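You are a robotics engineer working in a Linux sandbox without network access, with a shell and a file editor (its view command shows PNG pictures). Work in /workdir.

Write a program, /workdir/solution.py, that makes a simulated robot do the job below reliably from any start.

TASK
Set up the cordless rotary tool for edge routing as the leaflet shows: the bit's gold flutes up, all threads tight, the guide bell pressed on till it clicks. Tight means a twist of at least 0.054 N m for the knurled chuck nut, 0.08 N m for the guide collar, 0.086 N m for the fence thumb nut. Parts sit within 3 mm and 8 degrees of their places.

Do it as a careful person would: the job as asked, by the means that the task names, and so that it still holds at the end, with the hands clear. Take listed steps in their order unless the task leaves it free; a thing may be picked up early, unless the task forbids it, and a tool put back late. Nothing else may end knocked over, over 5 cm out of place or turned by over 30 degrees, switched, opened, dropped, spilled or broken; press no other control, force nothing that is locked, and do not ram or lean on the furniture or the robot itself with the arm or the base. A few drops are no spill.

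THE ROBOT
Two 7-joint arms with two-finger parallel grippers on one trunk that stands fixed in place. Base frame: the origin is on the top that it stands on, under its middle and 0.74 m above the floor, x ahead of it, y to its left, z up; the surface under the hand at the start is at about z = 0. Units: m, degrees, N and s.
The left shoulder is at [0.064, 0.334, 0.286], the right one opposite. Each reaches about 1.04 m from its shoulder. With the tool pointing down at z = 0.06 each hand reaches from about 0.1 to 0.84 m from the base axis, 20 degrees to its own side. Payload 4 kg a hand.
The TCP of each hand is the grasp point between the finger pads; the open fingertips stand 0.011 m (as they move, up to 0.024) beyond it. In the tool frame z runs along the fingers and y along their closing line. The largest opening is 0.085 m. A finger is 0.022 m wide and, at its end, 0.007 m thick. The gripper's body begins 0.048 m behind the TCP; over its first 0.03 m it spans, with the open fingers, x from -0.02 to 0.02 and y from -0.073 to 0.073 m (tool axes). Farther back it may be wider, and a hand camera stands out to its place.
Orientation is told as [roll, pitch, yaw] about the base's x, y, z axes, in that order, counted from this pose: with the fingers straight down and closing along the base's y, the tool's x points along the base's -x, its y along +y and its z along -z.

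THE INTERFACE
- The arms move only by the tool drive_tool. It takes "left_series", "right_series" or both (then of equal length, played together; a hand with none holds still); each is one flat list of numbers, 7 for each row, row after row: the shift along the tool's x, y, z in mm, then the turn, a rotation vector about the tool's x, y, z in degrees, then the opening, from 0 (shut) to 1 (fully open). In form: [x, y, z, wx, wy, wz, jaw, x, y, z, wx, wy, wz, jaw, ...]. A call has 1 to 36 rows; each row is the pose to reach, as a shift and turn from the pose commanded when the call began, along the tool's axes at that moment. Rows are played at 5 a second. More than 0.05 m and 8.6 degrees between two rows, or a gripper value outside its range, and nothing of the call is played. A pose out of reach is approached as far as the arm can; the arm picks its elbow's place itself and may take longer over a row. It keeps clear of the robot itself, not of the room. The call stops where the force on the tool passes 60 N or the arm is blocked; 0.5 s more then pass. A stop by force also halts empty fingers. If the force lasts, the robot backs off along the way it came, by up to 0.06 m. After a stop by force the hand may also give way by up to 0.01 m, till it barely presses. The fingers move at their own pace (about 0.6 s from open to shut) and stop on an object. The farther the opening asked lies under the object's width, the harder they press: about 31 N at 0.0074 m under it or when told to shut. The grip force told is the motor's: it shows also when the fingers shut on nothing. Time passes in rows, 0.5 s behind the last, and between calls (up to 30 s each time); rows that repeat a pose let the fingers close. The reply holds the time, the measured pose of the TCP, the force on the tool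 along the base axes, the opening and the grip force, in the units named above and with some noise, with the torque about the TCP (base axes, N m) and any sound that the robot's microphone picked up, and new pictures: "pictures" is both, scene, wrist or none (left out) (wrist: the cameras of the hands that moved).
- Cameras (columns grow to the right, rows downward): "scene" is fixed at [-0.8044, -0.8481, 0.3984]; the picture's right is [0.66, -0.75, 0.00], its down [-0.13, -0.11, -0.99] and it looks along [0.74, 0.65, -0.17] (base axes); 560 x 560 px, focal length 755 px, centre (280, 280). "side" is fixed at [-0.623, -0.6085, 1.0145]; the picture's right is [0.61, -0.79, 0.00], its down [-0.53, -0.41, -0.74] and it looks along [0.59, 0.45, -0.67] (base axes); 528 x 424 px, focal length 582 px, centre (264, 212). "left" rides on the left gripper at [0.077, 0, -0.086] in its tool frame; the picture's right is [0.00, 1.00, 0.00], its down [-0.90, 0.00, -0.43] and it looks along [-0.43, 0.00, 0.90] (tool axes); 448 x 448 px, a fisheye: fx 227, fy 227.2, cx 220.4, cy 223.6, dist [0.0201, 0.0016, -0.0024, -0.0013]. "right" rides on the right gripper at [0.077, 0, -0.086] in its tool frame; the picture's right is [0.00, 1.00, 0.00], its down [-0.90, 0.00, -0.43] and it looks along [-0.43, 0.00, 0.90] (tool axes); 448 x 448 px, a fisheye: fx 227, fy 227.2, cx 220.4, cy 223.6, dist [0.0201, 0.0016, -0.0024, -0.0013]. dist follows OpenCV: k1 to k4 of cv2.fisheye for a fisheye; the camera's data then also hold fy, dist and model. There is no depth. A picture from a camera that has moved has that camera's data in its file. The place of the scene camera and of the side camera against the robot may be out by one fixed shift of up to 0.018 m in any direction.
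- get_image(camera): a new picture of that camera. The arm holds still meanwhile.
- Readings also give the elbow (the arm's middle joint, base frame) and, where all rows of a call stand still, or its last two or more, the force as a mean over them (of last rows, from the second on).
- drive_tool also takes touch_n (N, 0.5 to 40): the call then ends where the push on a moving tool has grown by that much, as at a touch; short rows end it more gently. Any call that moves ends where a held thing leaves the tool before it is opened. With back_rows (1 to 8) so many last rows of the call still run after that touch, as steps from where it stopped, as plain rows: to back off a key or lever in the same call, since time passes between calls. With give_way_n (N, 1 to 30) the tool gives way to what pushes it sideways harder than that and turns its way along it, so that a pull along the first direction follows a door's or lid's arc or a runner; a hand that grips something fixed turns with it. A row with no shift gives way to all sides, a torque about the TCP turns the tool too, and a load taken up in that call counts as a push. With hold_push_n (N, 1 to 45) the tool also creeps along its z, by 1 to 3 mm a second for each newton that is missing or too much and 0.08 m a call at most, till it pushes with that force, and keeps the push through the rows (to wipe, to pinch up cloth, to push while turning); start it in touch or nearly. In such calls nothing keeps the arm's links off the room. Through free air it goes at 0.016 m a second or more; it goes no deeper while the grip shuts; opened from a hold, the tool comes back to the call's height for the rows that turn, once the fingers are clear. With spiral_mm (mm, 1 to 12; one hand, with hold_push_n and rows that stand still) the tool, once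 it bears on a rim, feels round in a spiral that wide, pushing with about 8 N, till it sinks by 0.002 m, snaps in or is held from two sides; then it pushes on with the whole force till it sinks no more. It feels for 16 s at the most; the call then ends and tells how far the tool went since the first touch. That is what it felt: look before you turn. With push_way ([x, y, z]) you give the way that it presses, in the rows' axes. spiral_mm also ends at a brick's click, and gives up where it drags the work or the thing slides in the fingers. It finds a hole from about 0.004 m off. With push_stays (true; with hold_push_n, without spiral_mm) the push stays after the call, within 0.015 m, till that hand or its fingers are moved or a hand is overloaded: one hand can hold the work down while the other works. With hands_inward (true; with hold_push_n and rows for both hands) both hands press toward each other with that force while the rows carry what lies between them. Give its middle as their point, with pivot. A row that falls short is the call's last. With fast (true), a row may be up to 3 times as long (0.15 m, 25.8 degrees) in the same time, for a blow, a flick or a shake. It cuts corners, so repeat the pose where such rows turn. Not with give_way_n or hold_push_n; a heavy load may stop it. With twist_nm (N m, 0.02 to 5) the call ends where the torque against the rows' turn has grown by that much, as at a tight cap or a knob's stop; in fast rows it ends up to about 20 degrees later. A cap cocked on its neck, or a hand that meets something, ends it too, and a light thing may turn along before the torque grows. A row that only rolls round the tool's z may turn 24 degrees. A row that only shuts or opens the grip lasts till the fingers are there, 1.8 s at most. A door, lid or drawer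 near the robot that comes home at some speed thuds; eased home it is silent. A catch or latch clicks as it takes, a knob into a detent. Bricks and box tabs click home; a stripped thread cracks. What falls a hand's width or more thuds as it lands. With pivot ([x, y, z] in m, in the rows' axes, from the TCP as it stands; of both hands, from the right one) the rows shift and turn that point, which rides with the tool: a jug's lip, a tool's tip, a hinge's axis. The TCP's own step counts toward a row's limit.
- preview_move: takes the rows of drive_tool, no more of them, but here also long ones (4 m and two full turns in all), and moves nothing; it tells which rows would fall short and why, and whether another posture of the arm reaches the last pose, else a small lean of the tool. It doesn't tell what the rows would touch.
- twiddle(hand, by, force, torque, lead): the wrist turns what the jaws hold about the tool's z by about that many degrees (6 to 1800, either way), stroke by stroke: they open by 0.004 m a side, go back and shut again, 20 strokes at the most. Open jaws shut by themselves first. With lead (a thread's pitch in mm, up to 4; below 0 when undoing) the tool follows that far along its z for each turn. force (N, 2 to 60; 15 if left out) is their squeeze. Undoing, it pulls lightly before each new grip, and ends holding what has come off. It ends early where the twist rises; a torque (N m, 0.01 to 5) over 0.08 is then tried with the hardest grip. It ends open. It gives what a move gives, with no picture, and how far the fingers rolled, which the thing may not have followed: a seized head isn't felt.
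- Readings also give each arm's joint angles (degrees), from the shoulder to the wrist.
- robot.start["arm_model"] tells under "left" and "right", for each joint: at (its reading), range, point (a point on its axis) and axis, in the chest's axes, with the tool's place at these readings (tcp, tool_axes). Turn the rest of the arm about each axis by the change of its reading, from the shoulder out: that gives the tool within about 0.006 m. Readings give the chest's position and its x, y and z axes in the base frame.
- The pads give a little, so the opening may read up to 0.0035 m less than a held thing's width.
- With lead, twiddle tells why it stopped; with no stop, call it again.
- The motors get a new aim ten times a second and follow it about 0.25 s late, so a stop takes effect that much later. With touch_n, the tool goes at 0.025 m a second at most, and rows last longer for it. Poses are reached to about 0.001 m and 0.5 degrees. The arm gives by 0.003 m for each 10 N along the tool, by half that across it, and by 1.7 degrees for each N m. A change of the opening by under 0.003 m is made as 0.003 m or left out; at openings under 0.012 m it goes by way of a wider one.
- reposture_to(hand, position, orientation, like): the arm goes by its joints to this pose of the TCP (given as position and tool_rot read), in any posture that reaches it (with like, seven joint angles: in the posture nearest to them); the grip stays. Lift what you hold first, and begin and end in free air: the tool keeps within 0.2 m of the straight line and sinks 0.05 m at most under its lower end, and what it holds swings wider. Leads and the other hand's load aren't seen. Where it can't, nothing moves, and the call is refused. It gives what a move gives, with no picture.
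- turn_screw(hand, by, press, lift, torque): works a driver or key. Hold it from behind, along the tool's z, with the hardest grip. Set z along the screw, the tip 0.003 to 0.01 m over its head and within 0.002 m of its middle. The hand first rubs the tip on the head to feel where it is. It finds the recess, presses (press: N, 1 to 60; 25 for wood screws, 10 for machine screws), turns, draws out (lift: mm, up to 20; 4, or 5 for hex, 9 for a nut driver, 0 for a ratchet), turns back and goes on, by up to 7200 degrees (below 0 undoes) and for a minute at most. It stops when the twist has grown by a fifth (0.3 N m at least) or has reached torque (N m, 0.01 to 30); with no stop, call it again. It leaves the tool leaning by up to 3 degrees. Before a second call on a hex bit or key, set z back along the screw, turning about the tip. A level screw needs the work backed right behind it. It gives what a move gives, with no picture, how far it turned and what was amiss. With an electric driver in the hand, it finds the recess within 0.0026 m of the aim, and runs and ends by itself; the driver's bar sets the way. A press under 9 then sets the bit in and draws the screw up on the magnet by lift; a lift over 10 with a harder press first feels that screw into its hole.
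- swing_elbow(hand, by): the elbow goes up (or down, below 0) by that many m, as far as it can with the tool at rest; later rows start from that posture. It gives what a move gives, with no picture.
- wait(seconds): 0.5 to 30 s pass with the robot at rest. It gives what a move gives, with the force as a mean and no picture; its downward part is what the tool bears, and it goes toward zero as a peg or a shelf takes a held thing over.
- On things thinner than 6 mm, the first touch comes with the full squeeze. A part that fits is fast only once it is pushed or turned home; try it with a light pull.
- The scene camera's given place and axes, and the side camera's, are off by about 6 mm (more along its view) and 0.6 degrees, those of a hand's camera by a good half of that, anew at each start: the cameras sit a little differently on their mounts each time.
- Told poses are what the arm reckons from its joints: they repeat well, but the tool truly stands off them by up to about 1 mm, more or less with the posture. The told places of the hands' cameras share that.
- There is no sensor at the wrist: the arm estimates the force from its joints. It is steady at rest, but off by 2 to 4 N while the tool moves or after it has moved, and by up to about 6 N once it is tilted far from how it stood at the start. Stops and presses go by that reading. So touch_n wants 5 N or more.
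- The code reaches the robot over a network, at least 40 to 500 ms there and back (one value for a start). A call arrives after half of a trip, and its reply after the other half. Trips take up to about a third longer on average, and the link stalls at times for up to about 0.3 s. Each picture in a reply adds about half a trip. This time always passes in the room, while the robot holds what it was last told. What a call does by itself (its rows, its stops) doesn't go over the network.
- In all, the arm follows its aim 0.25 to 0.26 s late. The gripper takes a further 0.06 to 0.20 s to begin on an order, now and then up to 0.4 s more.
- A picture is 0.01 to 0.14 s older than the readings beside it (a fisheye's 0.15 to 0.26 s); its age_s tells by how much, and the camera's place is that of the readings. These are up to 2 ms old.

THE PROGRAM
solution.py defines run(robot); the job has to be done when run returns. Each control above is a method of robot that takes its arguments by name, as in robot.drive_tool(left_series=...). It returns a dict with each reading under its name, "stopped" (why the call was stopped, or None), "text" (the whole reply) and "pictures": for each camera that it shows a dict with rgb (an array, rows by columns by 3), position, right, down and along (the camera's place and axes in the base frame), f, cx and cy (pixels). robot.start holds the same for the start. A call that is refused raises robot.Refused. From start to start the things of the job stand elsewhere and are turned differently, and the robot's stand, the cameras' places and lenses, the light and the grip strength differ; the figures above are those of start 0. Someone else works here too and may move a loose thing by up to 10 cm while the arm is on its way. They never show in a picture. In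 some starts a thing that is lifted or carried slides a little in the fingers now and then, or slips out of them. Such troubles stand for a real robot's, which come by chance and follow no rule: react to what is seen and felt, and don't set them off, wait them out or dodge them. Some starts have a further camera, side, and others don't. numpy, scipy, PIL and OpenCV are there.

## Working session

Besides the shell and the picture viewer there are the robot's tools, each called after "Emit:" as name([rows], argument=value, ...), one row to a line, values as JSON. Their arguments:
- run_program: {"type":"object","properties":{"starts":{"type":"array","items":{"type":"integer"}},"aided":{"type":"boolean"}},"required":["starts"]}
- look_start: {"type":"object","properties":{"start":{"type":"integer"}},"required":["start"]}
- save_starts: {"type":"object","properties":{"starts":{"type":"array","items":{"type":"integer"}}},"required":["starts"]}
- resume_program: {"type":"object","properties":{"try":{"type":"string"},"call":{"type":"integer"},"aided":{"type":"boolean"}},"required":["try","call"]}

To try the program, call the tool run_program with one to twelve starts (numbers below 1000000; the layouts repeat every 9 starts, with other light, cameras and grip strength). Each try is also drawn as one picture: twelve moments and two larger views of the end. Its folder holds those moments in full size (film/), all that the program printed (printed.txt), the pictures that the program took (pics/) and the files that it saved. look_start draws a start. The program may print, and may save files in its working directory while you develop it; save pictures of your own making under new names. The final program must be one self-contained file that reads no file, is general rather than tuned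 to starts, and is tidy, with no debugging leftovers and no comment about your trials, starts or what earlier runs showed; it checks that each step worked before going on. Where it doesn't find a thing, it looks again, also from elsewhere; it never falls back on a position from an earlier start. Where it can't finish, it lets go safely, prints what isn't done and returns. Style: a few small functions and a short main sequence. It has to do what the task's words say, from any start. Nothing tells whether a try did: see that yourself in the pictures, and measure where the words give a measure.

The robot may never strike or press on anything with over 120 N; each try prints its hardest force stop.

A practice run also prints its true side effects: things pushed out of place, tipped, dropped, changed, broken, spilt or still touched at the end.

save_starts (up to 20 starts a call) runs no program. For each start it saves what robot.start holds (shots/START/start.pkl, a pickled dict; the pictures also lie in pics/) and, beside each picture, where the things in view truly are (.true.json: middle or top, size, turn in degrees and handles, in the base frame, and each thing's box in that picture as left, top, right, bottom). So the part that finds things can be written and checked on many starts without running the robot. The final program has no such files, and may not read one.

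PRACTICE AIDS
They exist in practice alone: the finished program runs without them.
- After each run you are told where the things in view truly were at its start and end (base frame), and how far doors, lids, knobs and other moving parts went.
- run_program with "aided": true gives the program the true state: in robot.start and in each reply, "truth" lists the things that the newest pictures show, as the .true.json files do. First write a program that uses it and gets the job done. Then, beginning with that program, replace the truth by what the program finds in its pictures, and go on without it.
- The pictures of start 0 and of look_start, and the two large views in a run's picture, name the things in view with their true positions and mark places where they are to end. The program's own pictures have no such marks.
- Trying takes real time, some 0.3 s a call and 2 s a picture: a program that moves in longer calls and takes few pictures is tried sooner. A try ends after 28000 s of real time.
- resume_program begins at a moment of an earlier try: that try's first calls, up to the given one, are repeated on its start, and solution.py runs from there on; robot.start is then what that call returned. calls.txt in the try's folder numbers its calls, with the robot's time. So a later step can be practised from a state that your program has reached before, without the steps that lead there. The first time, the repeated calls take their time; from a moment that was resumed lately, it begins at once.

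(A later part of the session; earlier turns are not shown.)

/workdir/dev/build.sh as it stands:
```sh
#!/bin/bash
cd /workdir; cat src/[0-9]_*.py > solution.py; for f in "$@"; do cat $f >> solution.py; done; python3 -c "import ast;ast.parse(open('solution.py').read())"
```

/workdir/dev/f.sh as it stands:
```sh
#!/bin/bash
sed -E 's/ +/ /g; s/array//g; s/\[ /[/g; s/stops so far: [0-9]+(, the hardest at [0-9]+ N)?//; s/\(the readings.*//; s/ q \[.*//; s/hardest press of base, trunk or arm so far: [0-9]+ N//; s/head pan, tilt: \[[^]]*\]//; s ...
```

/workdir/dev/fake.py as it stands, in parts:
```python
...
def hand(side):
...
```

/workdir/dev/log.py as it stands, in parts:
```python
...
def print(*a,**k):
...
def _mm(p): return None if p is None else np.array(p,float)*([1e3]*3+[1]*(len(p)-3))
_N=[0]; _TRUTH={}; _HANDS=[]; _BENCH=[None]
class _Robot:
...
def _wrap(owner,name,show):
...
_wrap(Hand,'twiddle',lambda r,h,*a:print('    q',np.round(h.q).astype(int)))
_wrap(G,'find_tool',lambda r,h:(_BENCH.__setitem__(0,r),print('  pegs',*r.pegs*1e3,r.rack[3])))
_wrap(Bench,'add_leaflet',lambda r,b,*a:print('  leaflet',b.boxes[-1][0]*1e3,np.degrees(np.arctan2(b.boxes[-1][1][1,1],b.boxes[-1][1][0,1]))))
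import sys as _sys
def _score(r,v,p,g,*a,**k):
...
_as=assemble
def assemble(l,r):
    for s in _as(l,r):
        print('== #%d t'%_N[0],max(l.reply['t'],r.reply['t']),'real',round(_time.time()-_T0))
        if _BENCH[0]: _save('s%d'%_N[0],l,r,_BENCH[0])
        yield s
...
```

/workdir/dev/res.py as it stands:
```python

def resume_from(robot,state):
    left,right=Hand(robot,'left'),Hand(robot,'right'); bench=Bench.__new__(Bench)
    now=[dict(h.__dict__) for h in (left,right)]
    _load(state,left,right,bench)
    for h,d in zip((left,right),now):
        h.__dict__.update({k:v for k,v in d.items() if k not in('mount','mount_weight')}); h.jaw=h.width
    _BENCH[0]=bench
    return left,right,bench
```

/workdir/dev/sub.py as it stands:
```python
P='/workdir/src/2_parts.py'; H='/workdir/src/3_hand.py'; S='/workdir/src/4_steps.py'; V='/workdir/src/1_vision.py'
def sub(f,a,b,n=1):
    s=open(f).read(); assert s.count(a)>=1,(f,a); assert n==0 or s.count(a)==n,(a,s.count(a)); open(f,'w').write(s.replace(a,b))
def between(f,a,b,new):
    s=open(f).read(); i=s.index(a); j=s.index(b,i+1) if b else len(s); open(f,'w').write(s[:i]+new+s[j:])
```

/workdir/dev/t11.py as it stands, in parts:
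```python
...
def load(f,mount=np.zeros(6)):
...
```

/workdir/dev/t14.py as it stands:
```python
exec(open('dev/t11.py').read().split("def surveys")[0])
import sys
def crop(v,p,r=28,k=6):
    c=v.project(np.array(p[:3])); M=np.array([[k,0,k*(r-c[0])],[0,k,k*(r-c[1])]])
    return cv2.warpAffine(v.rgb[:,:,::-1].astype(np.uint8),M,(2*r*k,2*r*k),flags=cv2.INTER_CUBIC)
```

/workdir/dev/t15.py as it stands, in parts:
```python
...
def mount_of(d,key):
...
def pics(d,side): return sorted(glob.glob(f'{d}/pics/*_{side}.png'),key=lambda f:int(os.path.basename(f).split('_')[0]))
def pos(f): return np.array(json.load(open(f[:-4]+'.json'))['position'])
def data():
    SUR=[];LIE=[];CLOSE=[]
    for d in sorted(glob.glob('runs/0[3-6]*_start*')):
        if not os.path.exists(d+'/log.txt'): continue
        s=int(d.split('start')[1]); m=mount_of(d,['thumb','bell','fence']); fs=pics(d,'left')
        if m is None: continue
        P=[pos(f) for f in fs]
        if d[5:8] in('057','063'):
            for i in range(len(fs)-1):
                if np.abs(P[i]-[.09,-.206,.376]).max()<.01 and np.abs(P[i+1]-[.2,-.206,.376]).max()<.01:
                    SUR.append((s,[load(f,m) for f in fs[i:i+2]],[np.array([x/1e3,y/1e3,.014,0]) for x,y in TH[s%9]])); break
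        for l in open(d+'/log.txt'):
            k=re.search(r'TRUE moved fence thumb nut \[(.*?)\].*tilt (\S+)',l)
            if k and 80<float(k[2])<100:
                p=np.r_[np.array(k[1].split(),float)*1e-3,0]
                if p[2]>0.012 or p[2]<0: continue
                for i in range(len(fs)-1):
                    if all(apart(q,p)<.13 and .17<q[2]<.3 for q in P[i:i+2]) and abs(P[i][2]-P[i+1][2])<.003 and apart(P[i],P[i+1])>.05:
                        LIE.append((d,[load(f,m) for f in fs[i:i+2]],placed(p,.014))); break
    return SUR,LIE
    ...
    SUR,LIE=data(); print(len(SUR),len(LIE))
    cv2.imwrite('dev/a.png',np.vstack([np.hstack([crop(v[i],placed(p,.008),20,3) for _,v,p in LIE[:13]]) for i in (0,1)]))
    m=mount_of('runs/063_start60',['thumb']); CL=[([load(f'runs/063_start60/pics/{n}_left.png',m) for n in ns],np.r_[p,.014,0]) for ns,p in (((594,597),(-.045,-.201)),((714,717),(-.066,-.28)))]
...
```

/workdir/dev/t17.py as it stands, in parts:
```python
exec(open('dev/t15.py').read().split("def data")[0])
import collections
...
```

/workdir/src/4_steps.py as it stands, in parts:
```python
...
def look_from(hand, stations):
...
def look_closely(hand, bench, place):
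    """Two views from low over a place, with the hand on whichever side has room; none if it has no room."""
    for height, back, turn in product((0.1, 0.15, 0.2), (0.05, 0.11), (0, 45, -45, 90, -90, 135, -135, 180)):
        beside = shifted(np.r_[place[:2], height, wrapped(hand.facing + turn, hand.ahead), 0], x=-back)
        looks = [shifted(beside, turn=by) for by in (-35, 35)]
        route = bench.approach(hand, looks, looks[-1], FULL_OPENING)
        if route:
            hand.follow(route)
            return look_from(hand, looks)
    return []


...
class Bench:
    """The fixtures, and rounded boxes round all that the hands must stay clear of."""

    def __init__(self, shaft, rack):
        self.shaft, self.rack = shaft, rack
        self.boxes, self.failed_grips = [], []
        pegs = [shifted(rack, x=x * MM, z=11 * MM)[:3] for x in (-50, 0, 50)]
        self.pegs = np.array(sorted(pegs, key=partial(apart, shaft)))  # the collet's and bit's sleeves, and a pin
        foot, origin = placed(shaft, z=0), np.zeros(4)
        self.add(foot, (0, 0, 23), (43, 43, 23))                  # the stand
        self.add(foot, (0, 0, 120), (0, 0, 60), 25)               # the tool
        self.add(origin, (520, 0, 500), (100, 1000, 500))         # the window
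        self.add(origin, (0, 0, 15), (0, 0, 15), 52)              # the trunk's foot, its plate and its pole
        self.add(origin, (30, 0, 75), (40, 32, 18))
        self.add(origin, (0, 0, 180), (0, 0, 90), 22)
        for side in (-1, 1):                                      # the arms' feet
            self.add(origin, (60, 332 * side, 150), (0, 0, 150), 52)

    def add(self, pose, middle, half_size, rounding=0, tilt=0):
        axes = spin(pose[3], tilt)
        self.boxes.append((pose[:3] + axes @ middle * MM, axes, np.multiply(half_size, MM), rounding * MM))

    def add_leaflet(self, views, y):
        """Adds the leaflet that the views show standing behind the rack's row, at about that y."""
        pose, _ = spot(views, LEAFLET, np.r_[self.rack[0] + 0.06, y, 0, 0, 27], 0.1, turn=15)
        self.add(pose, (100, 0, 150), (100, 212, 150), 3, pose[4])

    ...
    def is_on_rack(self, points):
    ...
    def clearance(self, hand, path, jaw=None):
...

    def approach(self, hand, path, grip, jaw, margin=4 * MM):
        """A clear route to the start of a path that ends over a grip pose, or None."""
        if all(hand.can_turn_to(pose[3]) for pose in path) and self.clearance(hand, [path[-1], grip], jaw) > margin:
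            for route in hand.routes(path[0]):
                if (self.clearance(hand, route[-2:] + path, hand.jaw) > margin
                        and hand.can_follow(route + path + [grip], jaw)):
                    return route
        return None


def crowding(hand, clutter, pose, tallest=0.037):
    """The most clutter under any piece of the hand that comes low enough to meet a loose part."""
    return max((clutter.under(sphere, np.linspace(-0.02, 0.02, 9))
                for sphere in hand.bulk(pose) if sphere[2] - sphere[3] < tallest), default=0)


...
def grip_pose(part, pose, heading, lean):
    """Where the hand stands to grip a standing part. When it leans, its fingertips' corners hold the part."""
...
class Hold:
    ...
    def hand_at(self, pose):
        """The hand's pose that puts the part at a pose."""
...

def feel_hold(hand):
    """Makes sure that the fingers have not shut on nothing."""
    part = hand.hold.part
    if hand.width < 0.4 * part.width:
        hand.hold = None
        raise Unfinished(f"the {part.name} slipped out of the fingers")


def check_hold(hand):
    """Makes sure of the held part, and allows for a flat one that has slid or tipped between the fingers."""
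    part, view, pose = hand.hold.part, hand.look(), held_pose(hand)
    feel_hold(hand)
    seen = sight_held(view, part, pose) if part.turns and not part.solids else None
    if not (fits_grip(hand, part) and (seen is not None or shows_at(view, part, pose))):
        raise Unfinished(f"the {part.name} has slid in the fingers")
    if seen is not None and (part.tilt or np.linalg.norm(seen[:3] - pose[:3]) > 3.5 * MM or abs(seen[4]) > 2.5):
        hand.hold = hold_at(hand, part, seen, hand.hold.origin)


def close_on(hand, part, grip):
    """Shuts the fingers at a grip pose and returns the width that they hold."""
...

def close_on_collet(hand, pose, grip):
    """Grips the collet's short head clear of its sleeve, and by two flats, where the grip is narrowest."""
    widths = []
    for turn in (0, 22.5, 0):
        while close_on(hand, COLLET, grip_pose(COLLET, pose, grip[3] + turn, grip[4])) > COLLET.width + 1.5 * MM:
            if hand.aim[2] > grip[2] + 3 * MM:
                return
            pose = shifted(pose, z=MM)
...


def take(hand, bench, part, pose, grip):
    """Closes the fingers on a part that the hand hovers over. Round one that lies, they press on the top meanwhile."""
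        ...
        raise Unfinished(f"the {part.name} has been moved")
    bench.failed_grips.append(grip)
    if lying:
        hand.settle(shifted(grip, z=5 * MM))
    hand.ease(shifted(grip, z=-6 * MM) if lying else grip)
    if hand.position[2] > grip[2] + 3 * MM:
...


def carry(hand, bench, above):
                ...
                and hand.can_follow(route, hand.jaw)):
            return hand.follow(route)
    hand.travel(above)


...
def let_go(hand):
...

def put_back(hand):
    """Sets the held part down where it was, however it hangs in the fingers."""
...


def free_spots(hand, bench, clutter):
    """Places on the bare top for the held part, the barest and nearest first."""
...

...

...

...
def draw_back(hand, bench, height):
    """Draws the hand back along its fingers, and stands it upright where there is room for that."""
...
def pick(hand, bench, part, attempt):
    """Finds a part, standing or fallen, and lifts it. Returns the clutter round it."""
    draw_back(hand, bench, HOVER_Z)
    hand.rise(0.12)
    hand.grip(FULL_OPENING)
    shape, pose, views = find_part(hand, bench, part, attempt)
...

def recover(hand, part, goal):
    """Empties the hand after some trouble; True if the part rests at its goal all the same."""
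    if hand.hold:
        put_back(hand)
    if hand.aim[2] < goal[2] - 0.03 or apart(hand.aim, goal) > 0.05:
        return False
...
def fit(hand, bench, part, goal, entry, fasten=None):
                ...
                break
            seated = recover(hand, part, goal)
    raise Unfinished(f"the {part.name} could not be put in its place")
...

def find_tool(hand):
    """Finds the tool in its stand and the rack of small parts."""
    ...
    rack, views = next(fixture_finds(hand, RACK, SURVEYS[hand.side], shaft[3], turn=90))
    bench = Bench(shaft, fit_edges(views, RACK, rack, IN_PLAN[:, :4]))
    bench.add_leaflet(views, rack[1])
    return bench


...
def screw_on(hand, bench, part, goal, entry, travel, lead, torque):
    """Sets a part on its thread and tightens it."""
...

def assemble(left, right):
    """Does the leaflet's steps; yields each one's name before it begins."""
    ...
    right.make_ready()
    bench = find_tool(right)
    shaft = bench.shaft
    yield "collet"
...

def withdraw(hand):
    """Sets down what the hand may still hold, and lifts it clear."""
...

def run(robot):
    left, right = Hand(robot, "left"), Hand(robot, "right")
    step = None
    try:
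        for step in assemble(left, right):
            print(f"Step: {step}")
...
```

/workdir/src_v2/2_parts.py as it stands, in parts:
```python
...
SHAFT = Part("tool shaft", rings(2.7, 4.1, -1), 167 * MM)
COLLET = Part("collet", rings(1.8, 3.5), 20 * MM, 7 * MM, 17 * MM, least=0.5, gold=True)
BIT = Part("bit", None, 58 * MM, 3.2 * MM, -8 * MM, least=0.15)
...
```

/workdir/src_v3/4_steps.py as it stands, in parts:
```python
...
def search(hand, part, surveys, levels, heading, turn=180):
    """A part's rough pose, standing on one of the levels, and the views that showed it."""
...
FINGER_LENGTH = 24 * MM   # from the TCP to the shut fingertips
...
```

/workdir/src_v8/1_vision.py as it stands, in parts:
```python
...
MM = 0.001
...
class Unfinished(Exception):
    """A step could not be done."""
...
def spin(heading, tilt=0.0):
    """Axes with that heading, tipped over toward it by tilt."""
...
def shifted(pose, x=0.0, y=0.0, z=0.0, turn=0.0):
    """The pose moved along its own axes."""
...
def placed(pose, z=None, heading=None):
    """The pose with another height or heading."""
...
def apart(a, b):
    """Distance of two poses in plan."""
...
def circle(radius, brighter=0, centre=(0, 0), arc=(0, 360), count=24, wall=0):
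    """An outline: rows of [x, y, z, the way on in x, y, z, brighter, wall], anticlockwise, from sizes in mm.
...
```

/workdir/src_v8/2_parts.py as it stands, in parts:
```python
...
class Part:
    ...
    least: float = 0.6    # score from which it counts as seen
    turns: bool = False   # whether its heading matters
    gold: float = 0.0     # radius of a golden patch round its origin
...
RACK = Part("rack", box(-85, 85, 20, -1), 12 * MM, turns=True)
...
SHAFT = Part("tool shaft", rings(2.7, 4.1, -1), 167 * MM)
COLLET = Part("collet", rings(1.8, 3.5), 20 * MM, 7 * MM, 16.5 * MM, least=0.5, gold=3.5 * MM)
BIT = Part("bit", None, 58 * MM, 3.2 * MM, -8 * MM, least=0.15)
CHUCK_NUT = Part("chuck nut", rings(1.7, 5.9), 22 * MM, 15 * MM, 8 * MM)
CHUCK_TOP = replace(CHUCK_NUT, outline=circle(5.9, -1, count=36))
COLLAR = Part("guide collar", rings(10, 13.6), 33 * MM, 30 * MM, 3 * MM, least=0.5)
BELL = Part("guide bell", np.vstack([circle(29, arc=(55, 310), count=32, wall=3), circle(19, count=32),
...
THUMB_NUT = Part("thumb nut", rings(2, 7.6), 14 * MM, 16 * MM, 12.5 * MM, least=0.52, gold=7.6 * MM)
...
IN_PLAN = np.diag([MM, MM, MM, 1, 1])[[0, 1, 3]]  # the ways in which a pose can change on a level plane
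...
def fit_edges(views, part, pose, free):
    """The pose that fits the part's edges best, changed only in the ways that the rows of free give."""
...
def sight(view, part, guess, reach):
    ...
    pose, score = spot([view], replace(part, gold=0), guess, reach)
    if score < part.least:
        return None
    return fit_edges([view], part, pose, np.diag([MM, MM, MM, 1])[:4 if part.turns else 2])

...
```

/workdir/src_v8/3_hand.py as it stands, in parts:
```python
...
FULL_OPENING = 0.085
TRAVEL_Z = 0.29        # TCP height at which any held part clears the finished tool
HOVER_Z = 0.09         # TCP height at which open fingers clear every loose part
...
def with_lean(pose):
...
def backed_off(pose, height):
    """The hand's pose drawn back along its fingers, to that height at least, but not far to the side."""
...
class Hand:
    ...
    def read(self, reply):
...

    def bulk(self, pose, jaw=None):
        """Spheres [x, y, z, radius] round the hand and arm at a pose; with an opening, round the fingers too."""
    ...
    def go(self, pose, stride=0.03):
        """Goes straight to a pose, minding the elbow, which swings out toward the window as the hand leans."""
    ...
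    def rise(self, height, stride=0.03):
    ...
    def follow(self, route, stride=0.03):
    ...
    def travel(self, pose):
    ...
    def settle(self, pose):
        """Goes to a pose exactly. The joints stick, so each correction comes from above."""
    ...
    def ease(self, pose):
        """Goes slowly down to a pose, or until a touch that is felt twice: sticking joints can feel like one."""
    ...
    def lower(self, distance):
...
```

```bash
cd /workdir && cat > dev/p9.py <<'E'
exec(open('dev/sub.py').read())
# close views
sub(P,'''    turns: bool = False   # whether''','''    glare: float = 0.0    # how much less than that a single close view may score
    turns: bool = False   # whether''')
sub(P,'22 * MM, 15 * MM, 8 * MM)','22 * MM, 15 * MM, 8 * MM, least=0.62, glare=0.14)')
sub(P,'outline=circle(5.9, -1, count=36))','outline=circle(5.9, -1, count=36), glare=0.02)')
sub(P,'30 * MM, 3 * MM, least=0.5)','30 * MM, 3 * MM, least=0.5, glare=0.1)')
sub(P,'''    if score < part.least:
        return None
    return fit_edges([view]''','''    if score < part.least - part.glare:
        return None
    return fit_edges([view]''')
sub(P,'7 * MM, 16.5 * MM, least','7 * MM, 17 * MM, least')
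# hand
sub(H,'''    def bulk(self''','''    def holds(self):
        """Whether the fingers still have the part that they took."""
        return self.hold is not None and self.width > 0.4 * self.hold.part.width

    def bulk(self''')
# bench
between(S,'    def __init__(self, shaft, rack):','    def add(self','''    def __init__(self):
        self.shaft = self.rack = self.pegs = None
        self.boxes, self.failed_grips = [], []
        origin = np.zeros(4)
        self.add(origin, (520, 0, 500), (100, 1000, 500))         # the window
        self.add(origin, (0, 0, 15), (0, 0, 15), 52)              # the trunk's foot, its plate and its pole
        self.add(origin, (30, 0, 75), (40, 32, 18))
        self.add(origin, (0, 0, 180), (0, 0, 90), 22)
        for side in (-1, 1):                                      # the arms' feet
            self.add(origin, (60, 332 * side, 150), (0, 0, 150), 52)

''')
sub(S,'''    def add_leaflet(self''','''    def add_fixtures(self, shaft, rack):
        self.shaft, self.rack = shaft, rack
        pegs = [shifted(rack, x=x * MM, z=11 * MM)[:3] for x in (-50, 0, 50)]
        self.pegs = np.array(sorted(pegs, key=partial(apart, shaft)))  # the collet's and bit's sleeves, and a pin
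        self.add(placed(shaft, z=0), (0, 0, 23), (43, 43, 23))         # the stand
        self.add(placed(shaft, z=0), (0, 0, 120), (0, 0, 60), 25)      # the tool

    def add_leaflet(self''')
sub(S,'''    def approach(self''','''    def in_the_open(self, hand, pose, jaw):
        """The nearest pose, level with the given one, from which the hand can rise past all that overhangs."""
        least = min(self.clearance(hand, [pose], hand.width) - MM, 4 * MM)
        for step, way in product((0, 0.02, 0.04, 0.07, 0.1), range(0, 360, 45)):
            out = with_lean(pose) + np.r_[step * spin(way)[:, 0], 0, 0]
            if (self.clearance(hand, [with_lean(pose), out], hand.width) > least
                    and self.clearance(hand, [out, backed_off(out, TRAVEL_Z)], jaw) > least):
                return out
        return pose

    def approach(self''')
sub(S,'''def crowding(hand''','''def step_out(hand, bench, jaw):
    """Moves the hand sideways, if it could not rise with that opening from where it is."""
    hand.follow([bench.in_the_open(hand, hand.aim, jaw)], stride=0.015)


def crowding(hand''')
sub(S,'''            return look_from(hand, looks)
''','''            views = look_from(hand, looks)
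            step_out(hand, bench, FULL_OPENING)
            return views
''')
sub(S,'''            return hand.follow(route)
    hand.travel(above)''','''            return hand.follow(route)
    step_out(hand, bench, hand.width)
    hand.travel(above)''')
between(S,'def put_back(hand):','def free_spots','''def put_back(hand, bench):
    """Sets a part that the hand still holds down where it was, however it hangs in the fingers."""
    if hand.holds():
        above = hand.hold.hand_at(shifted(hand.hold.origin, z=0.03))
        if apart(above, hand.aim) > 5 * MM:
            step_out(hand, bench, hand.width)
            hand.travel(bench.in_the_open(hand, above, hand.width))
        hand.settle(above)
        hand.lower(0.034)
        let_go(hand)
    hand.hold = None


''')
sub(S,'''    draw_back(hand, bench, HOVER_Z)
    hand.rise(0.12)''','''    draw_back(hand, bench, HOVER_Z)
    step_out(hand, bench, FULL_OPENING)
    hand.rise(0.12)''')
sub(S,'''def recover(hand, part, goal):''','''def recover(hand, bench, part, goal):''')
sub(S,'''    if hand.hold:
        put_back(hand)
    if hand.aim[2] < goal''','''    put_back(hand, bench)
    if hand.aim[2] < goal''')
sub(S,'seated = recover(hand, part, goal)','seated = recover(hand, bench, part, goal)')
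between(S,'def feel_hold','def check_hold','''def feel_hold(hand):
    """Makes sure that the fingers have not shut on nothing."""
    if not hand.holds():
        raise Unfinished(f"the {hand.hold.part.name} slipped out of the fingers")


''')
between(S,'def close_on_collet','def take(','''def feel_collet(hand, pose):
    """The collet's pose at the height where the shut fingertips feel it: they must not catch its sleeve."""
    above = hand.aim
    hand.grip(0)
    hand.ease(placed(above, z=pose[2] + FINGER_LENGTH - 6 * MM))
    felt = placed(pose, z=hand.position[2] - FINGER_LENGTH)
    hand.go(above)
    hand.grip(COLLET.jaw)
    if abs(felt[2] - pose[2]) > 4.5 * MM:
        raise Unfinished("the collet is not felt where it was seen")
    return felt


def close_on_flats(hand, part, pose, grip):
    """Grips an eight-sided part by two flats, where the grip is narrowest."""
    first, turned = (close_on(hand, part, grip_pose(part, pose, grip[3] + turn, grip[4])) for turn in (0, 22.5))
    if turned > first:
        close_on(hand, part, grip_pose(part, pose, *grip[3:]))


''')
sub(S,'''    bench.failed_grips.append(grip)
    if lying:''','''    bench.failed_grips.append(grip)
    felt = feel_collet(hand, pose) if part is COLLET and bench.is_on_rack(pose[:3]) and not grip[4] else pose
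    grip = shifted(grip, z=felt[2] - pose[2])
    if lying:''')
sub(S,'close_on_collet(hand, pose, grip)','close_on_flats(hand, part, felt, grip)')
sub(S,'def find_tool(hand):','def find_tool(hand, bench):')
sub(S,'''    bench = Bench(shaft, fit_edges(views, RACK, rack, IN_PLAN[:, :4]))
    bench.add_leaflet(views, rack[1])
    return bench
''','''    bench.add_fixtures(shaft, fit_edges(views, RACK, rack, IN_PLAN[:, :4]))
    bench.add_leaflet(views, rack[1])
''')
sub(S,'def assemble(left, right):','def assemble(left, right, bench):')
sub(S,'    bench = find_tool(right)\n','    find_tool(right, bench)\n')
between(S,'def withdraw(hand):','def run(','''def withdraw(hand, bench):
    """Sets down what the hand may still hold, and lifts it clear."""
    try:
        put_back(hand, bench)
        hand.rise(HOVER_Z)
        step_out(hand, bench, hand.width)
        hand.rise(0.35)
    except (Unfinished, hand.robot.Refused) as trouble:
        print(f"The {hand.side} hand stays where it is: {trouble}.")


''')
sub(S,'''    left, right = Hand(robot, "left"), Hand(robot, "right")
''','''    left, right, bench = Hand(robot, "left"), Hand(robot, "right"), Bench()
''')
sub(S,'in assemble(left, right):','in assemble(left, right, bench):')
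sub(S,'        withdraw(hand)','        withdraw(hand, bench)')
L='/workdir/dev/log.py'
sub(L,"lambda r,h:(_BENCH.__setitem__(0,r),print('  pegs',*r.pegs*1e3,r.rack[3]))","lambda _,h,r:(_BENCH.__setitem__(0,r),print('  pegs',*r.pegs*1e3,r.rack[3]))")
sub(L,"def assemble(l,r):\n    for s in _as(l,r):","def assemble(l,r,b):\n    for s in _as(l,r,b):")
sub(L,"import sys as _sys","""_wrap(G,'feel_collet',lambda r,h,p:print('  FELT dz %.2f'%((r[2]-p[2])*1e3)))
_wrap(Bench,'in_the_open',lambda r,b,h,p,j:apart(r,p)<1e-6 or print('  STEP OUT #%d'%_N[0],_mm(p),_mm(r)))
import sys as _sys""")
E
python3 dev/p9.py && cat dev/k.py dev/exp.py | head -80; grep -n "hand.hold = None\|\.hold\b" src/4_steps.py | head -50; grep -n "^== " runs/065_start78/log.txt; ls runs/065_start78
```

```text
SEED=1; LEGS=[0,0,0,1]
DROP={'collet':0.55,'bit':0.35,'chuck nut':0.5,'guide collar':0.2,'guide bell':0.6,'fence':0.1,'thumb nut':0.3}

_RNG=[None]; _DONE={}
_carry=carry
def carry(h,bench,above):
    if _RNG[0] is None: _RNG[0]=np.random.default_rng(int(h.robot.start['pictures']['left']['rgb'].astype(np.int64).sum())+SEED)
    rng=_RNG[0]; part=h.hold.part; key=part.name+str(round(above[0],2)) if 'thumb' in part.name else part.name
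    first=key not in _DONE; _DONE[key]=1
    if not first or part.tilt or rng.random()>DROP.get(part.name,0): return _carry(h,bench,above)
    routes=[]
    h.follow=lambda r,*a:routes.append(r)
    _carry(h,bench,above); del h.follow
    route=routes[0]; k=rng.choice(LEGS); f=rng.uniform(0.15,1)*(0.6 if k==2 else 1)
    h.follow(route[:k]); nxt=with_lean(placed(route[k],heading=wrapped(route[k][3],h.ahead))); h.go(h.aim+f*(nxt-h.aim))
    print('DROP #%d'%_N[0],part.name,'leg',k,'from',_mm(held_pose(h)))
    h.grip(h.width+0.006)
    h.read(h.robot.wait(seconds=1))
    h.go(shifted(h.aim,z=0.03))
    h.grip(0)
    h.follow(route[k+(k==0):])
373:    return np.r_[hand.position + hand.axes @ hand.hold.point, hand.aim[3]]
398:        raise Unfinished(f"the {hand.hold.part.name} slipped out of the fingers")
403:    part, view, pose = hand.hold.part, hand.look(), held_pose(hand)
409:        hand.hold = hold_at(hand, part, seen, hand.hold.origin)
467:    hand.hold = hold_at(hand, part, pose, np.r_[pose[:3], hand.aim[3], tilt_along(pose, hand.aim[3])])
475:        if (apart(low, bench.shaft) > 0.08 + hand.hold.part.width
485:    hold = hand.hold
501:    hand.go(placed(hand.aim, z=hand.hold.hand_at(goal)[2] + height))
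502:    hand.settle(hand.hold.hand_at(shifted(goal, z=height)))
511:    for x, y in np.multiply(PECKS, 1 + hand.hold.part.width / 0.04):
535:    above = entry + (0.032 if part is BIT else 0.016) + (0.013 if hand.hold.part.tilt else 0)
536:    carry(hand, bench, hand.hold.hand_at(shifted(goal, z=above)))
546:    hand.hold = None
559:        above = hand.hold.hand_at(shifted(hand.hold.origin, z=0.03))
566:    hand.hold = None
571:    origin, width = hand.hold.origin, hand.hold.part.width
585:    hold, part = hand.hold, hand.hold.part
599:    part = hand.hold.part
1:== #0 t 0.0 real 0
13:== #41 t 72.8 real 68
52:== #125 t 195.0 real 161
70:== #184 t 287.7 real 236
101:== #253 t 489.2 real 396
130:== #320 t 657.7 real 541
164:== #416 t 809.5 real 655
248:== #620 t 1143.9 real 955
295:== #730 t 1463.0 real 1245
calls.txt
film
film.png
log.txt
pics
printed.txt
s125.state
s184.state
s253.state
s320.state
s41.state
s416.state
s620.state
s730.state
solution.py
```

```bash
cd /workdir && python3 - <<'E'
exec(open('dev/sub.py').read())
sub(S,'out = with_lean(pose) + np.r_','out = pose + np.r_')
sub(S,'[with_lean(pose), out]','[pose, out]')
E
grep "tri guide bell" runs/065_start78/log.txt | tail -1 | cut -c1-100; sed -n 783,788p runs/065_start78/calls.txt
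cat > dev/e2.py <<'E'

def run(robot):
    robot=_Robot(robot)
    left,right,bench=resume_from(robot,'/workdir/runs/065_start78/s730.state')
    b=bench.boxes[-1]; bell=np.r_[b[0]-b[1]@[14*MM,0,5*MM],np.degrees(np.arctan2(b[1][1,0],b[1][0,0]))]
    print(_mm(bell))
    _fp=find_part
    globals()['find_part']=lambda h,b,p,a:_fp(h,b,p,max(a,1))
    try: screw_on(left, bench, THUMB_NUT, shifted(bell, 45 * MM, -20*MM, 24 * MM), entry=6 * MM, travel=3.6 * MM, lead=0.7, torque=0.15); print('Done')
    except Unfinished as t: print('Not done',t)
    withdraw(left,bench); withdraw(right,bench)
E
dev/build.sh dev/log.py dev/res.py dev/e2.py
```

```text
  tri guide bell [125.4  -50.34 207.4  -90.76] guess [125.59 -49.93 206.52 -90.  ] mount [-0.23  2.2
783 1533.8 s drive_tool
784 1535.1 s wait
785 1535.4 s get_image
786 1536.7 s drive_tool
787 1537.0 s preview_move
788 1538.0 s drive_tool
```

Emit:
resume_program(try="runs/065_start78", call=784)

```text
start 78: the program ran to its end; ended at 2461 s after 366 calls; force stops 0; side effects: none; picture: runs/066_start78/film.png
truly, at the start (base frame, m): collet middle [0.155, 0.08, 0.023], turned -90.0 degrees; fluted trimming bit middle [0.155, 0.13, 0.041], turned -90.0 degrees; edge fence middle [0.16, -0.338, 0.009], turned -104.0 degrees; knurled chuck nut middle [0.164, 0.19, 0.023], turned -85.0 degrees; guide collar middle [0.01, 0.093, 0.017], turned -103.0 degrees; guide bell middle [0.227, -0.228, 0.036], turned -114.0 degrees; fence thumb nut middle [0.088, -0.151, 0.007], turned -123.0 degrees; fence thumb nut middle [-0.045, -0.201, 0.007], turned -107.0 degrees; sander leaflet middle [0.339, -0.65, 0.133], turned -90.0 degrees; edge guide leaflet middle [0.311, 0.096, 0.133], turned -87.0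 degrees; cordless rotary tool middle [0.125, -0.05, 0.087], turned -90.0 degrees; worn sanding sleeve middle [0.125, -0.74, 0.117], turned -90.0 degrees; scrap tray middle [0.115, -0.52, 0.015], turned -90.0 degrees
truly, at the end (base frame, m): edge fence middle [0.125, -0.083, 0.215], turned -90.0 degrees; knurled chuck nut middle [0.125, -0.05, 0.169], turned 35.0 degrees; guide collar middle [0.125, -0.05, 0.158], turned -14.0 degrees; guide bell middle [0.125, -0.064, 0.189], turned -90.0 degrees; fence thumb nut middle [0.145, -0.095, 0.223], turned -95.0 degrees; fence thumb nut middle [0.105, -0.095, 0.223], turned 156.0 degrees; cordless rotary tool middle [0.125, -0.05, 0.087], turned -90.0 degrees; new rubber drum middle [0.145, -0.91, 0.03], turned -90.0 degrees; sander leaflet middle [0.339, -0.65, 0.133], turned -90.0 degrees; scrap tray middle [0.115, -0.52, 0.015], turned -90.0 degrees
Not done the thumb nut could not be put in its place
```

```bash
cd /workdir && cat runs/066_start78/log.txt | grep -v "SCORE\|^$" | dev/f.sh 170 | head -70
```

```text
[125.4 -50.34 207.4 -90.76]
 spot #10 thumb nut 2 [37.94 -177.48 14 -90 ] 0.68
 plan thumb nut [37.94 -177.48 26.5 -135 0 ] [-170.0, -100.0]
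 ease [36.69 -177.27 25.2 -135 0 ] [36.2 -177.5 24.6]
 settle #30 [36.69 -177.27 25.2 -135 0 ] miss [0.31 -0.13 0 ]
 shut 0.0148 [37 -177.5 25.3] [-0.9, -1.3, -1.1]
 hold thumb nut 0.0 [0.03 0 12.6 ] lean 0.0
 settle #43 [104.81 -95.04 257.6 -90 0 ] miss [-0.11 0.24 0 ]
 ease [104.81 -95.04 243.6 -90 0 ] [104.6 -94.9 243.1]
 lower [-1.0, 0.0, 0.8] top [104.6 -94.91 230.5 -90 ]
 ! #49 t=1648 l [104.3 -95 247.5] [-0.8, -0.7, -0.2] w 0.0239 fingers rolled: 720.0 | strokes: 5

 ! #54 t=1710 l [104.3 -93.8 246.7] [-1.0, -1.1, -0.5] w 0.0239 fingers rolled: 720.0 | strokes: 5

 ! #56 t=1760 l [104.6 -95.2 245.6] [-1.1, -1.5, -0.8] w 0.0239 fingers rolled: 720.0 | strokes: 5

 ! #61 t=1822 l [104.6 -95.1 244.6] [-0.8, -0.9, -0.1] w 0.0239 fingers rolled: 720.0 | strokes: 5

 ! #63 t=1872 l [104.9 -95.2 243.6] [-0.5, -0.3, 0.1] w 0.0239 fingers rolled: 720.0 | strokes: 5

 ! #68 t=1934 l [104.3 -95.6 244 ] [0.0, -0.8, 0.6] w 0.0239 fingers rolled: 720.0 | strokes: 5

 ! #70 t=1983 l [104.4 -97.1 245.1] [-1.3, -1.1, 0.5] w 0.0239 fingers rolled: 720.0 | strokes: 5

 ! #75 t=2046 l [104.7 -95.1 243.9] [-1.1, -0.7, 0.4] w 0.0239 fingers rolled: 720.0 | strokes: 5

Trying again: the thumb nut does not come tight.
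 spot #99 thumb nut 2 [-77.51 13.59 14 -90 ] 0.22
 suspects #99 thumb nut []
 spot #107 thumb nut 2 [80.66 -53.41 14 -90 ] 0.28
 suspects #107 thumb nut []
 spot #115 thumb nut 2 [41 -477.8 14 -90 ] 0.37
 suspects #115 thumb nut [([40.99, -482.42, 10.8 ])]
Trying again: the thumb nut is nowhere to be seen.
 spot #124 thumb nut 2 [91.05 6.02 14 -90 ] 0.28
 suspects #124 thumb nut []
 spot #132 thumb nut 2 [180.82 -480.3 14 -90 ] 0.34
 suspects #132 thumb nut [([40.13, -483.38, 10.8 ])]
 spot #140 thumb nut 2 [-76.55 14 14 -90 ] 0.30
 suspects #140 thumb nut []
Trying again: the thumb nut is nowhere to be seen.
 spot #149 thumb nut 2 [81 -48.98 14 -90 ] 0.32
 suspects #149 thumb nut []
 spot #157 thumb nut 2 [183.06 -482.64 14 -90 ] 0.33
 suspects #157 thumb nut [([40.94, -484.43, 10.8 ])]
 spot #165 thumb nut 2 [-74.45 12.66 14 -90 ] 0.18
 suspects #165 thumb nut []
Trying again: the thumb nut is nowhere to be seen.
 spot #174 thumb nut 2 [39.6 -477.64 14 -90 ] 0.38
 suspects #174 thumb nut []
 spot #182 thumb nut 2 [-74.21 12.92 14 -90 ] 0.20
 suspects #182 thumb nut []
 spot #190 thumb nut 2 [80.65 -52.87 14 -90 ] 0.27
 suspects #190 thumb nut []
Trying again: the thumb nut is nowhere to be seen.
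 spot #199 thumb nut 2 [182.89 -483.72 14 -90 ] 0.36
 suspects #199 thumb nut [([40.79, -483.88, 10.8 ])]
 spot #207 thumb nut 2 [-76.99 13.1 14 -90 ] 0.18
 suspects #207 thumb nut []
 spot #215 thumb nut 2 [91.39 4.45 14 -90 ] 0.22
 suspects #215 thumb nut []
Trying again: the thumb nut is nowhere to be seen.
 spot #224 thumb nut 2 [-76.64 0.26 14 -90 ] 0.18
 suspects #224 thumb nut []
 spot #232 thumb nut 2 [91.8 5.25 14 -90 ] 0.28
 suspects #232 thumb nut []
 spot #240 thumb nut 2 [182.5 -482.62 14 -90 ] 0.34
 suspects #240 thumb nut []
Trying again: the thumb nut is nowhere to be seen.
 spot #249 thumb nut 2 [-80.15 23.48 14 -90 ] 0.23
```

```bash
cd /workdir && ls runs/066_start78/pics | grep left.png | head -14 | tr '\n' ' '; grep "tri thumb" runs/066_start78/log.txt | cut -c1-220; cat > dev/t16.py <<'E'
exec(open('dev/t15.py').read().split("def data")[0])
d='runs/066_start78'; m=mount_of(d,['thumb'])
fs=pics(d,'left')
ims=[]
for f,p in zip(fs[1:9],[[.037,-.177,.01]]*5+[None,None,[.105,-.095,.226]]):
    v=load(f,m)
    if p is None: p=v.told_position+v.told_axes@np.array([0,0.026,0.123])
    im=crop(v,p,32,4); cv2.putText(im,f[-12:-9],(3,15),0,.5,(0,255,255)); ims.append(im)
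cv2.imwrite('dev/a.png',np.vstack([np.hstack(ims[i:i+4]) for i in (0,4)]))
E
python3 dev/t16.py
```

```text
1004_left.png 1007_left.png 1012_left.png 1015_left.png 1021_left.png 1024_left.png 1029_left.png 1032_left.png 1038_left.png 1041_left.png 1047_left.png 1050_left.png 1055_left.png 1058_left.png   tri thumb nut [  36.69 -177.27   12.7   -90.  ] guess [  37.94 -177.48   14.    -90.  ] mount [-0.31  2.29  4.3 ] [-0.08 -0.2  -0.05] each [  35.84 -177.27   14.    -90.  ] [  36.71 -178.13   14.    -90.  ]
  tri thumb nut [104.93 -95.52 228.9  -90.76] guess [104.81 -95.07 235.   -90.76] mount [0.05 2.41 4.15] [-0.06 -0.29 -0.06] each [102.82 -98.88 235.   -90.76] [107.14 -98.12 235.   -90.76]
  tri thumb nut [104.88 -95.64 230.02 -90.76] guess [104.81 -95.07 235.   -90.76] mount [0.18 2.53 4.05] [-0.03 -0.33 -0.06] each [105.75 -98.39 235.   -90.76] [102.49 -97.66 235.   -90.76]
```

View /workdir/dev/a.png

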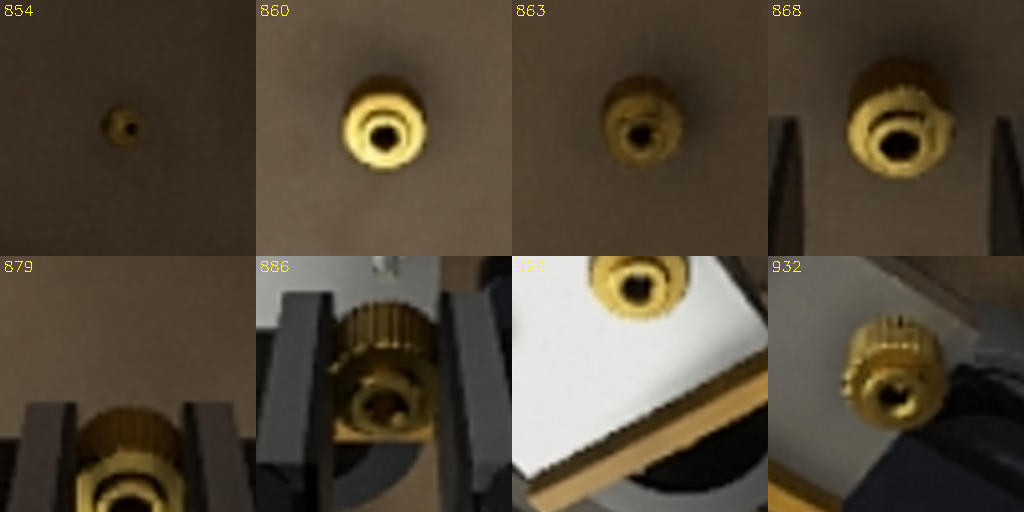

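```bash
cd /workdir && python3 - <<'E'
import glob,re,collections
C=collections.defaultdict(collections.Counter)
for d in sorted(glob.glob('runs/0*_start*')):
    try: t=open(d+'/log.txt').read()
    except: continue
    for m in re.finditer(r'DROP #\d+ (.*?) leg (\d)',t):
        k=re.search(r'TRUE moved [a-z ]*%s \[(.*?)\] yaw \S+ tilt (\S+)'%m[1],t[m.end():])
        if k: C[m[1]][m[2],int(round(float(k[2])/45)*45), 'floor' if float(k[1].split()[2])<-50 else '']+=1
        else: C[m[1]][m[2],'?','']+=1
for k,v in C.items(): print(k,dict(sorted(v.items(),key=str)))
E
echo; grep -c "slipped out" runs/05[7]*/log.txt runs/06[35]*/log.txt | grep -v ":0"; grep -B2 "slipped out" runs/057*/log.txt runs/06[35]*/log.txt | grep -v start70 | grep "held thing\|slipped" | dev/f.sh 130
```

```text
bit {('0', 0, ''): 2, ('0', 90, ''): 1, ('1', 90, ''): 2, ('2', 90, ''): 6}
collet {('0', 0, ''): 5, ('0', 90, ''): 1, ('1', 0, ''): 4, ('2', 0, ''): 2}
guide collar {('1', 0, ''): 1}
thumb nut {('0', 0, ''): 2, ('0', 90, ''): 1, ('1', 0, ''): 1, ('1', 90, ''): 2}
guide bell {('0', 45, ''): 7, ('0', 90, ''): 1}
fence {('0', 0, ''): 2}
chuck nut {('0', '?', ''): 1, ('0', 0, ''): 6, ('0', 90, ''): 2, ('1', 90, ''): 1, ('1', 90, 'floor'): 1}

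runs/057_start51/log.txt:1
runs/065_start70/log.txt:4
runs/065_start78/log.txt:3
runs/057_start51/log.txt- ! #481 t=950 l [172.7 -179.7 263.6] [0.0, -0.2, 0.3] w 0.0221 heard: thud | stopped in row 8 (left hand)
runs/057_start51/log.txt:Trying again: the fence slipped out of the fingers.
runs/065_start78/log.txt- ! #494 t=944 l [168.2 -185.6 51.5] [-2.8, -1.0, -1.3] w 0.0 stopped in row 3 (left hand): the held thing
runs/065_start78/log.txt:Trying again: the fence slipped out of the fingers.
runs/065_start78/log.txt- ! #547 t=1030 l [169.5 -186.7 264.4] [-2.0, -1.6, -2.6] w 0.0052 heard: thud | stopped in row 8 (left ha
runs/065_start78/log.txt:Trying again: the fence slipped out of the fingers.
runs/065_start78/log.txt- ! #768 t=1514 l [35.7 -144.1 170.7] [-1.2, -0.8, -0.8] w 0.0 stopped in row 5 (left hand): the held thin
runs/065_start78/log.txt:Trying again: the thumb nut slipped out of the fingers.
```

```bash
cd /workdir && sed -n 164,247p runs/065_start78/log.txt | grep -v "SCORE\|^$\|not sighted" | dev/f.sh 190; grep -n "drop\|thud" runs/057_start51/log.txt | cut -c1-250
```

```text
== #416 t 809.5 real 655
Step: fence
 spot #426 fence 2 [162.52 -336.68 10 -105 ] 0.85
 plan fence [167.45 -338 23.03 -15 15 ] [-15.0]
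 ease [164.54 -338.9 22.89 -14.32 15 ] [164 -339.1 23.2]
 settle #443 [164.54 -338.9 22.89 -14.32 15 ] miss [-0.24 -0.2 -0.49]
 shut 0.0484 [164.6 -339.3 23.7] [-2.9, -1.0, 2.1]
 hold fence 0.0 [-1.51 0 14.73] lean 15.0
 free place #447 [204.69 -258.94 26.03 -14.32 15 ]
 ease [204.69 -258.94 22.03 -14.32 15 ] [204.1 -259.4 23.7]
 spot #464 fence 2 [201.23 -259.37 10 -105 ] 0.95
 plan fence [201.23 -259.37 21 -105 0 ] [-140.0, -70.0]
 ease [199.79 -258.99 21.73 -103.84 0 ] [199.3 -259.4 21.2]
 settle #488 [199.79 -258.99 21.73 -103.84 0 ] miss [-0.59 -0.11 -0.03]
 shut 0.058 [199.2 -259.2 21.9] [-1.2, -1.4, -1.2]
 hold fence 0.0 [-0.33 0 11.17] lean 0.0
 sight_held #492 fence [199.82 -259.32 40.89 -103.84 -0.73] expected [199.56 -258.76 40.83 -103.84]
 ! #494 t=944 l [168.2 -185.6 51.5] [-2.8, -1.0, -1.3] w 0.0 stopped in row 3 (left hand): the held thing left the tool; the commanded pose is now the measured one
 SHORT [168.76 -185.42 51.73 -103.84 0 ] [168.2 -185.6 51.5] [75.0, 45.9, -5.1, 88.2, 5.1, 46.1, 21.7]
Trying again: the fence slipped out of the fingers.
 spot #523 fence 2 [182.32 -215.59 10 -105 ] 0.97
 plan fence [182.32 -215.59 21 -105 0 ] [-140.0, -70.0]
 ease [181.57 -214.16 21.32 -103.62 0 ] [181.3 -213.8 20.9]
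 settle #540 [181.57 -214.16 21.32 -103.62 0 ] miss [-0.27 0.16 -0.12]
 shut 0.058 [181.2 -214 21.3] [-1.4, -2.8, -0.9]
 hold fence 0.0 [0.09 0 10.98] lean 0.0
 sight_held #544 fence [181.77 -214.45 40.75 -103.62 -0.62] expected [181.38 -214.37 39.82 -103.62]
 ! #547 t=1030 l [169.5 -186.7 264.4] [-2.0, -1.6, -2.6] w 0.0052 heard: thud | stopped in row 8 (left hand): the held thing left the tool; the commanded pose is now the measured one
 SHORT [169.78 -186.68 263.37 -103.62 0 ] [169.5 -186.7 264.4] [77.1, 31.9, -1.4, 70.9, 0.8, 77.3, 25.2]
Trying again: the fence slipped out of the fingers.
 spot #575 fence 2 [169.3 -187.61 10 -105 ] 0.98
 plan fence [169.3 -187.61 21 -105 0 ] [-140.0, -70.0]
 ease [169.38 -186.55 21.19 -103.6 0 ] [169.4 -186.2 21.4]
 settle #592 [169.38 -186.55 21.19 -103.6 0 ] miss [0.02 0.25 0.41]
 shut 0.058 [169.4 -186.3 21.6] [-1.3, -2.4, 0.1]
 hold fence 0.0 [0.25 0 11.41] lean 0.0
 sight_held #596 fence [169.83 -186.8 40.48 -103.6 -0.46] expected [169.18 -186.65 40.19 -103.6 ]
 sight_held #603 fence [125.18 -82.26 252.74 -90.76 -0.5 ] expected [124.74 -82.15 252.39 -90.76]
 settle #609 [124.98 -82.09 251.8 -90.76 0 ] miss [-0.08 -0.31 0.5 ]
 ease [125.14 -82.11 224.8 -90.76 0 ] [125 -82.2 227.8]
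 lower [-1.4, -0.6, 7.1] top [125.02 -82.43 216.39 -90.76]
142:    ! #481 t=950 l [ 172.7 -179.7  263.6] [0.0, -0.2, 0.3] w 0.0221 heard: thud | stopped in row 8 (left hand): the held thing left the tool; the commanded pose is now the measured one
```

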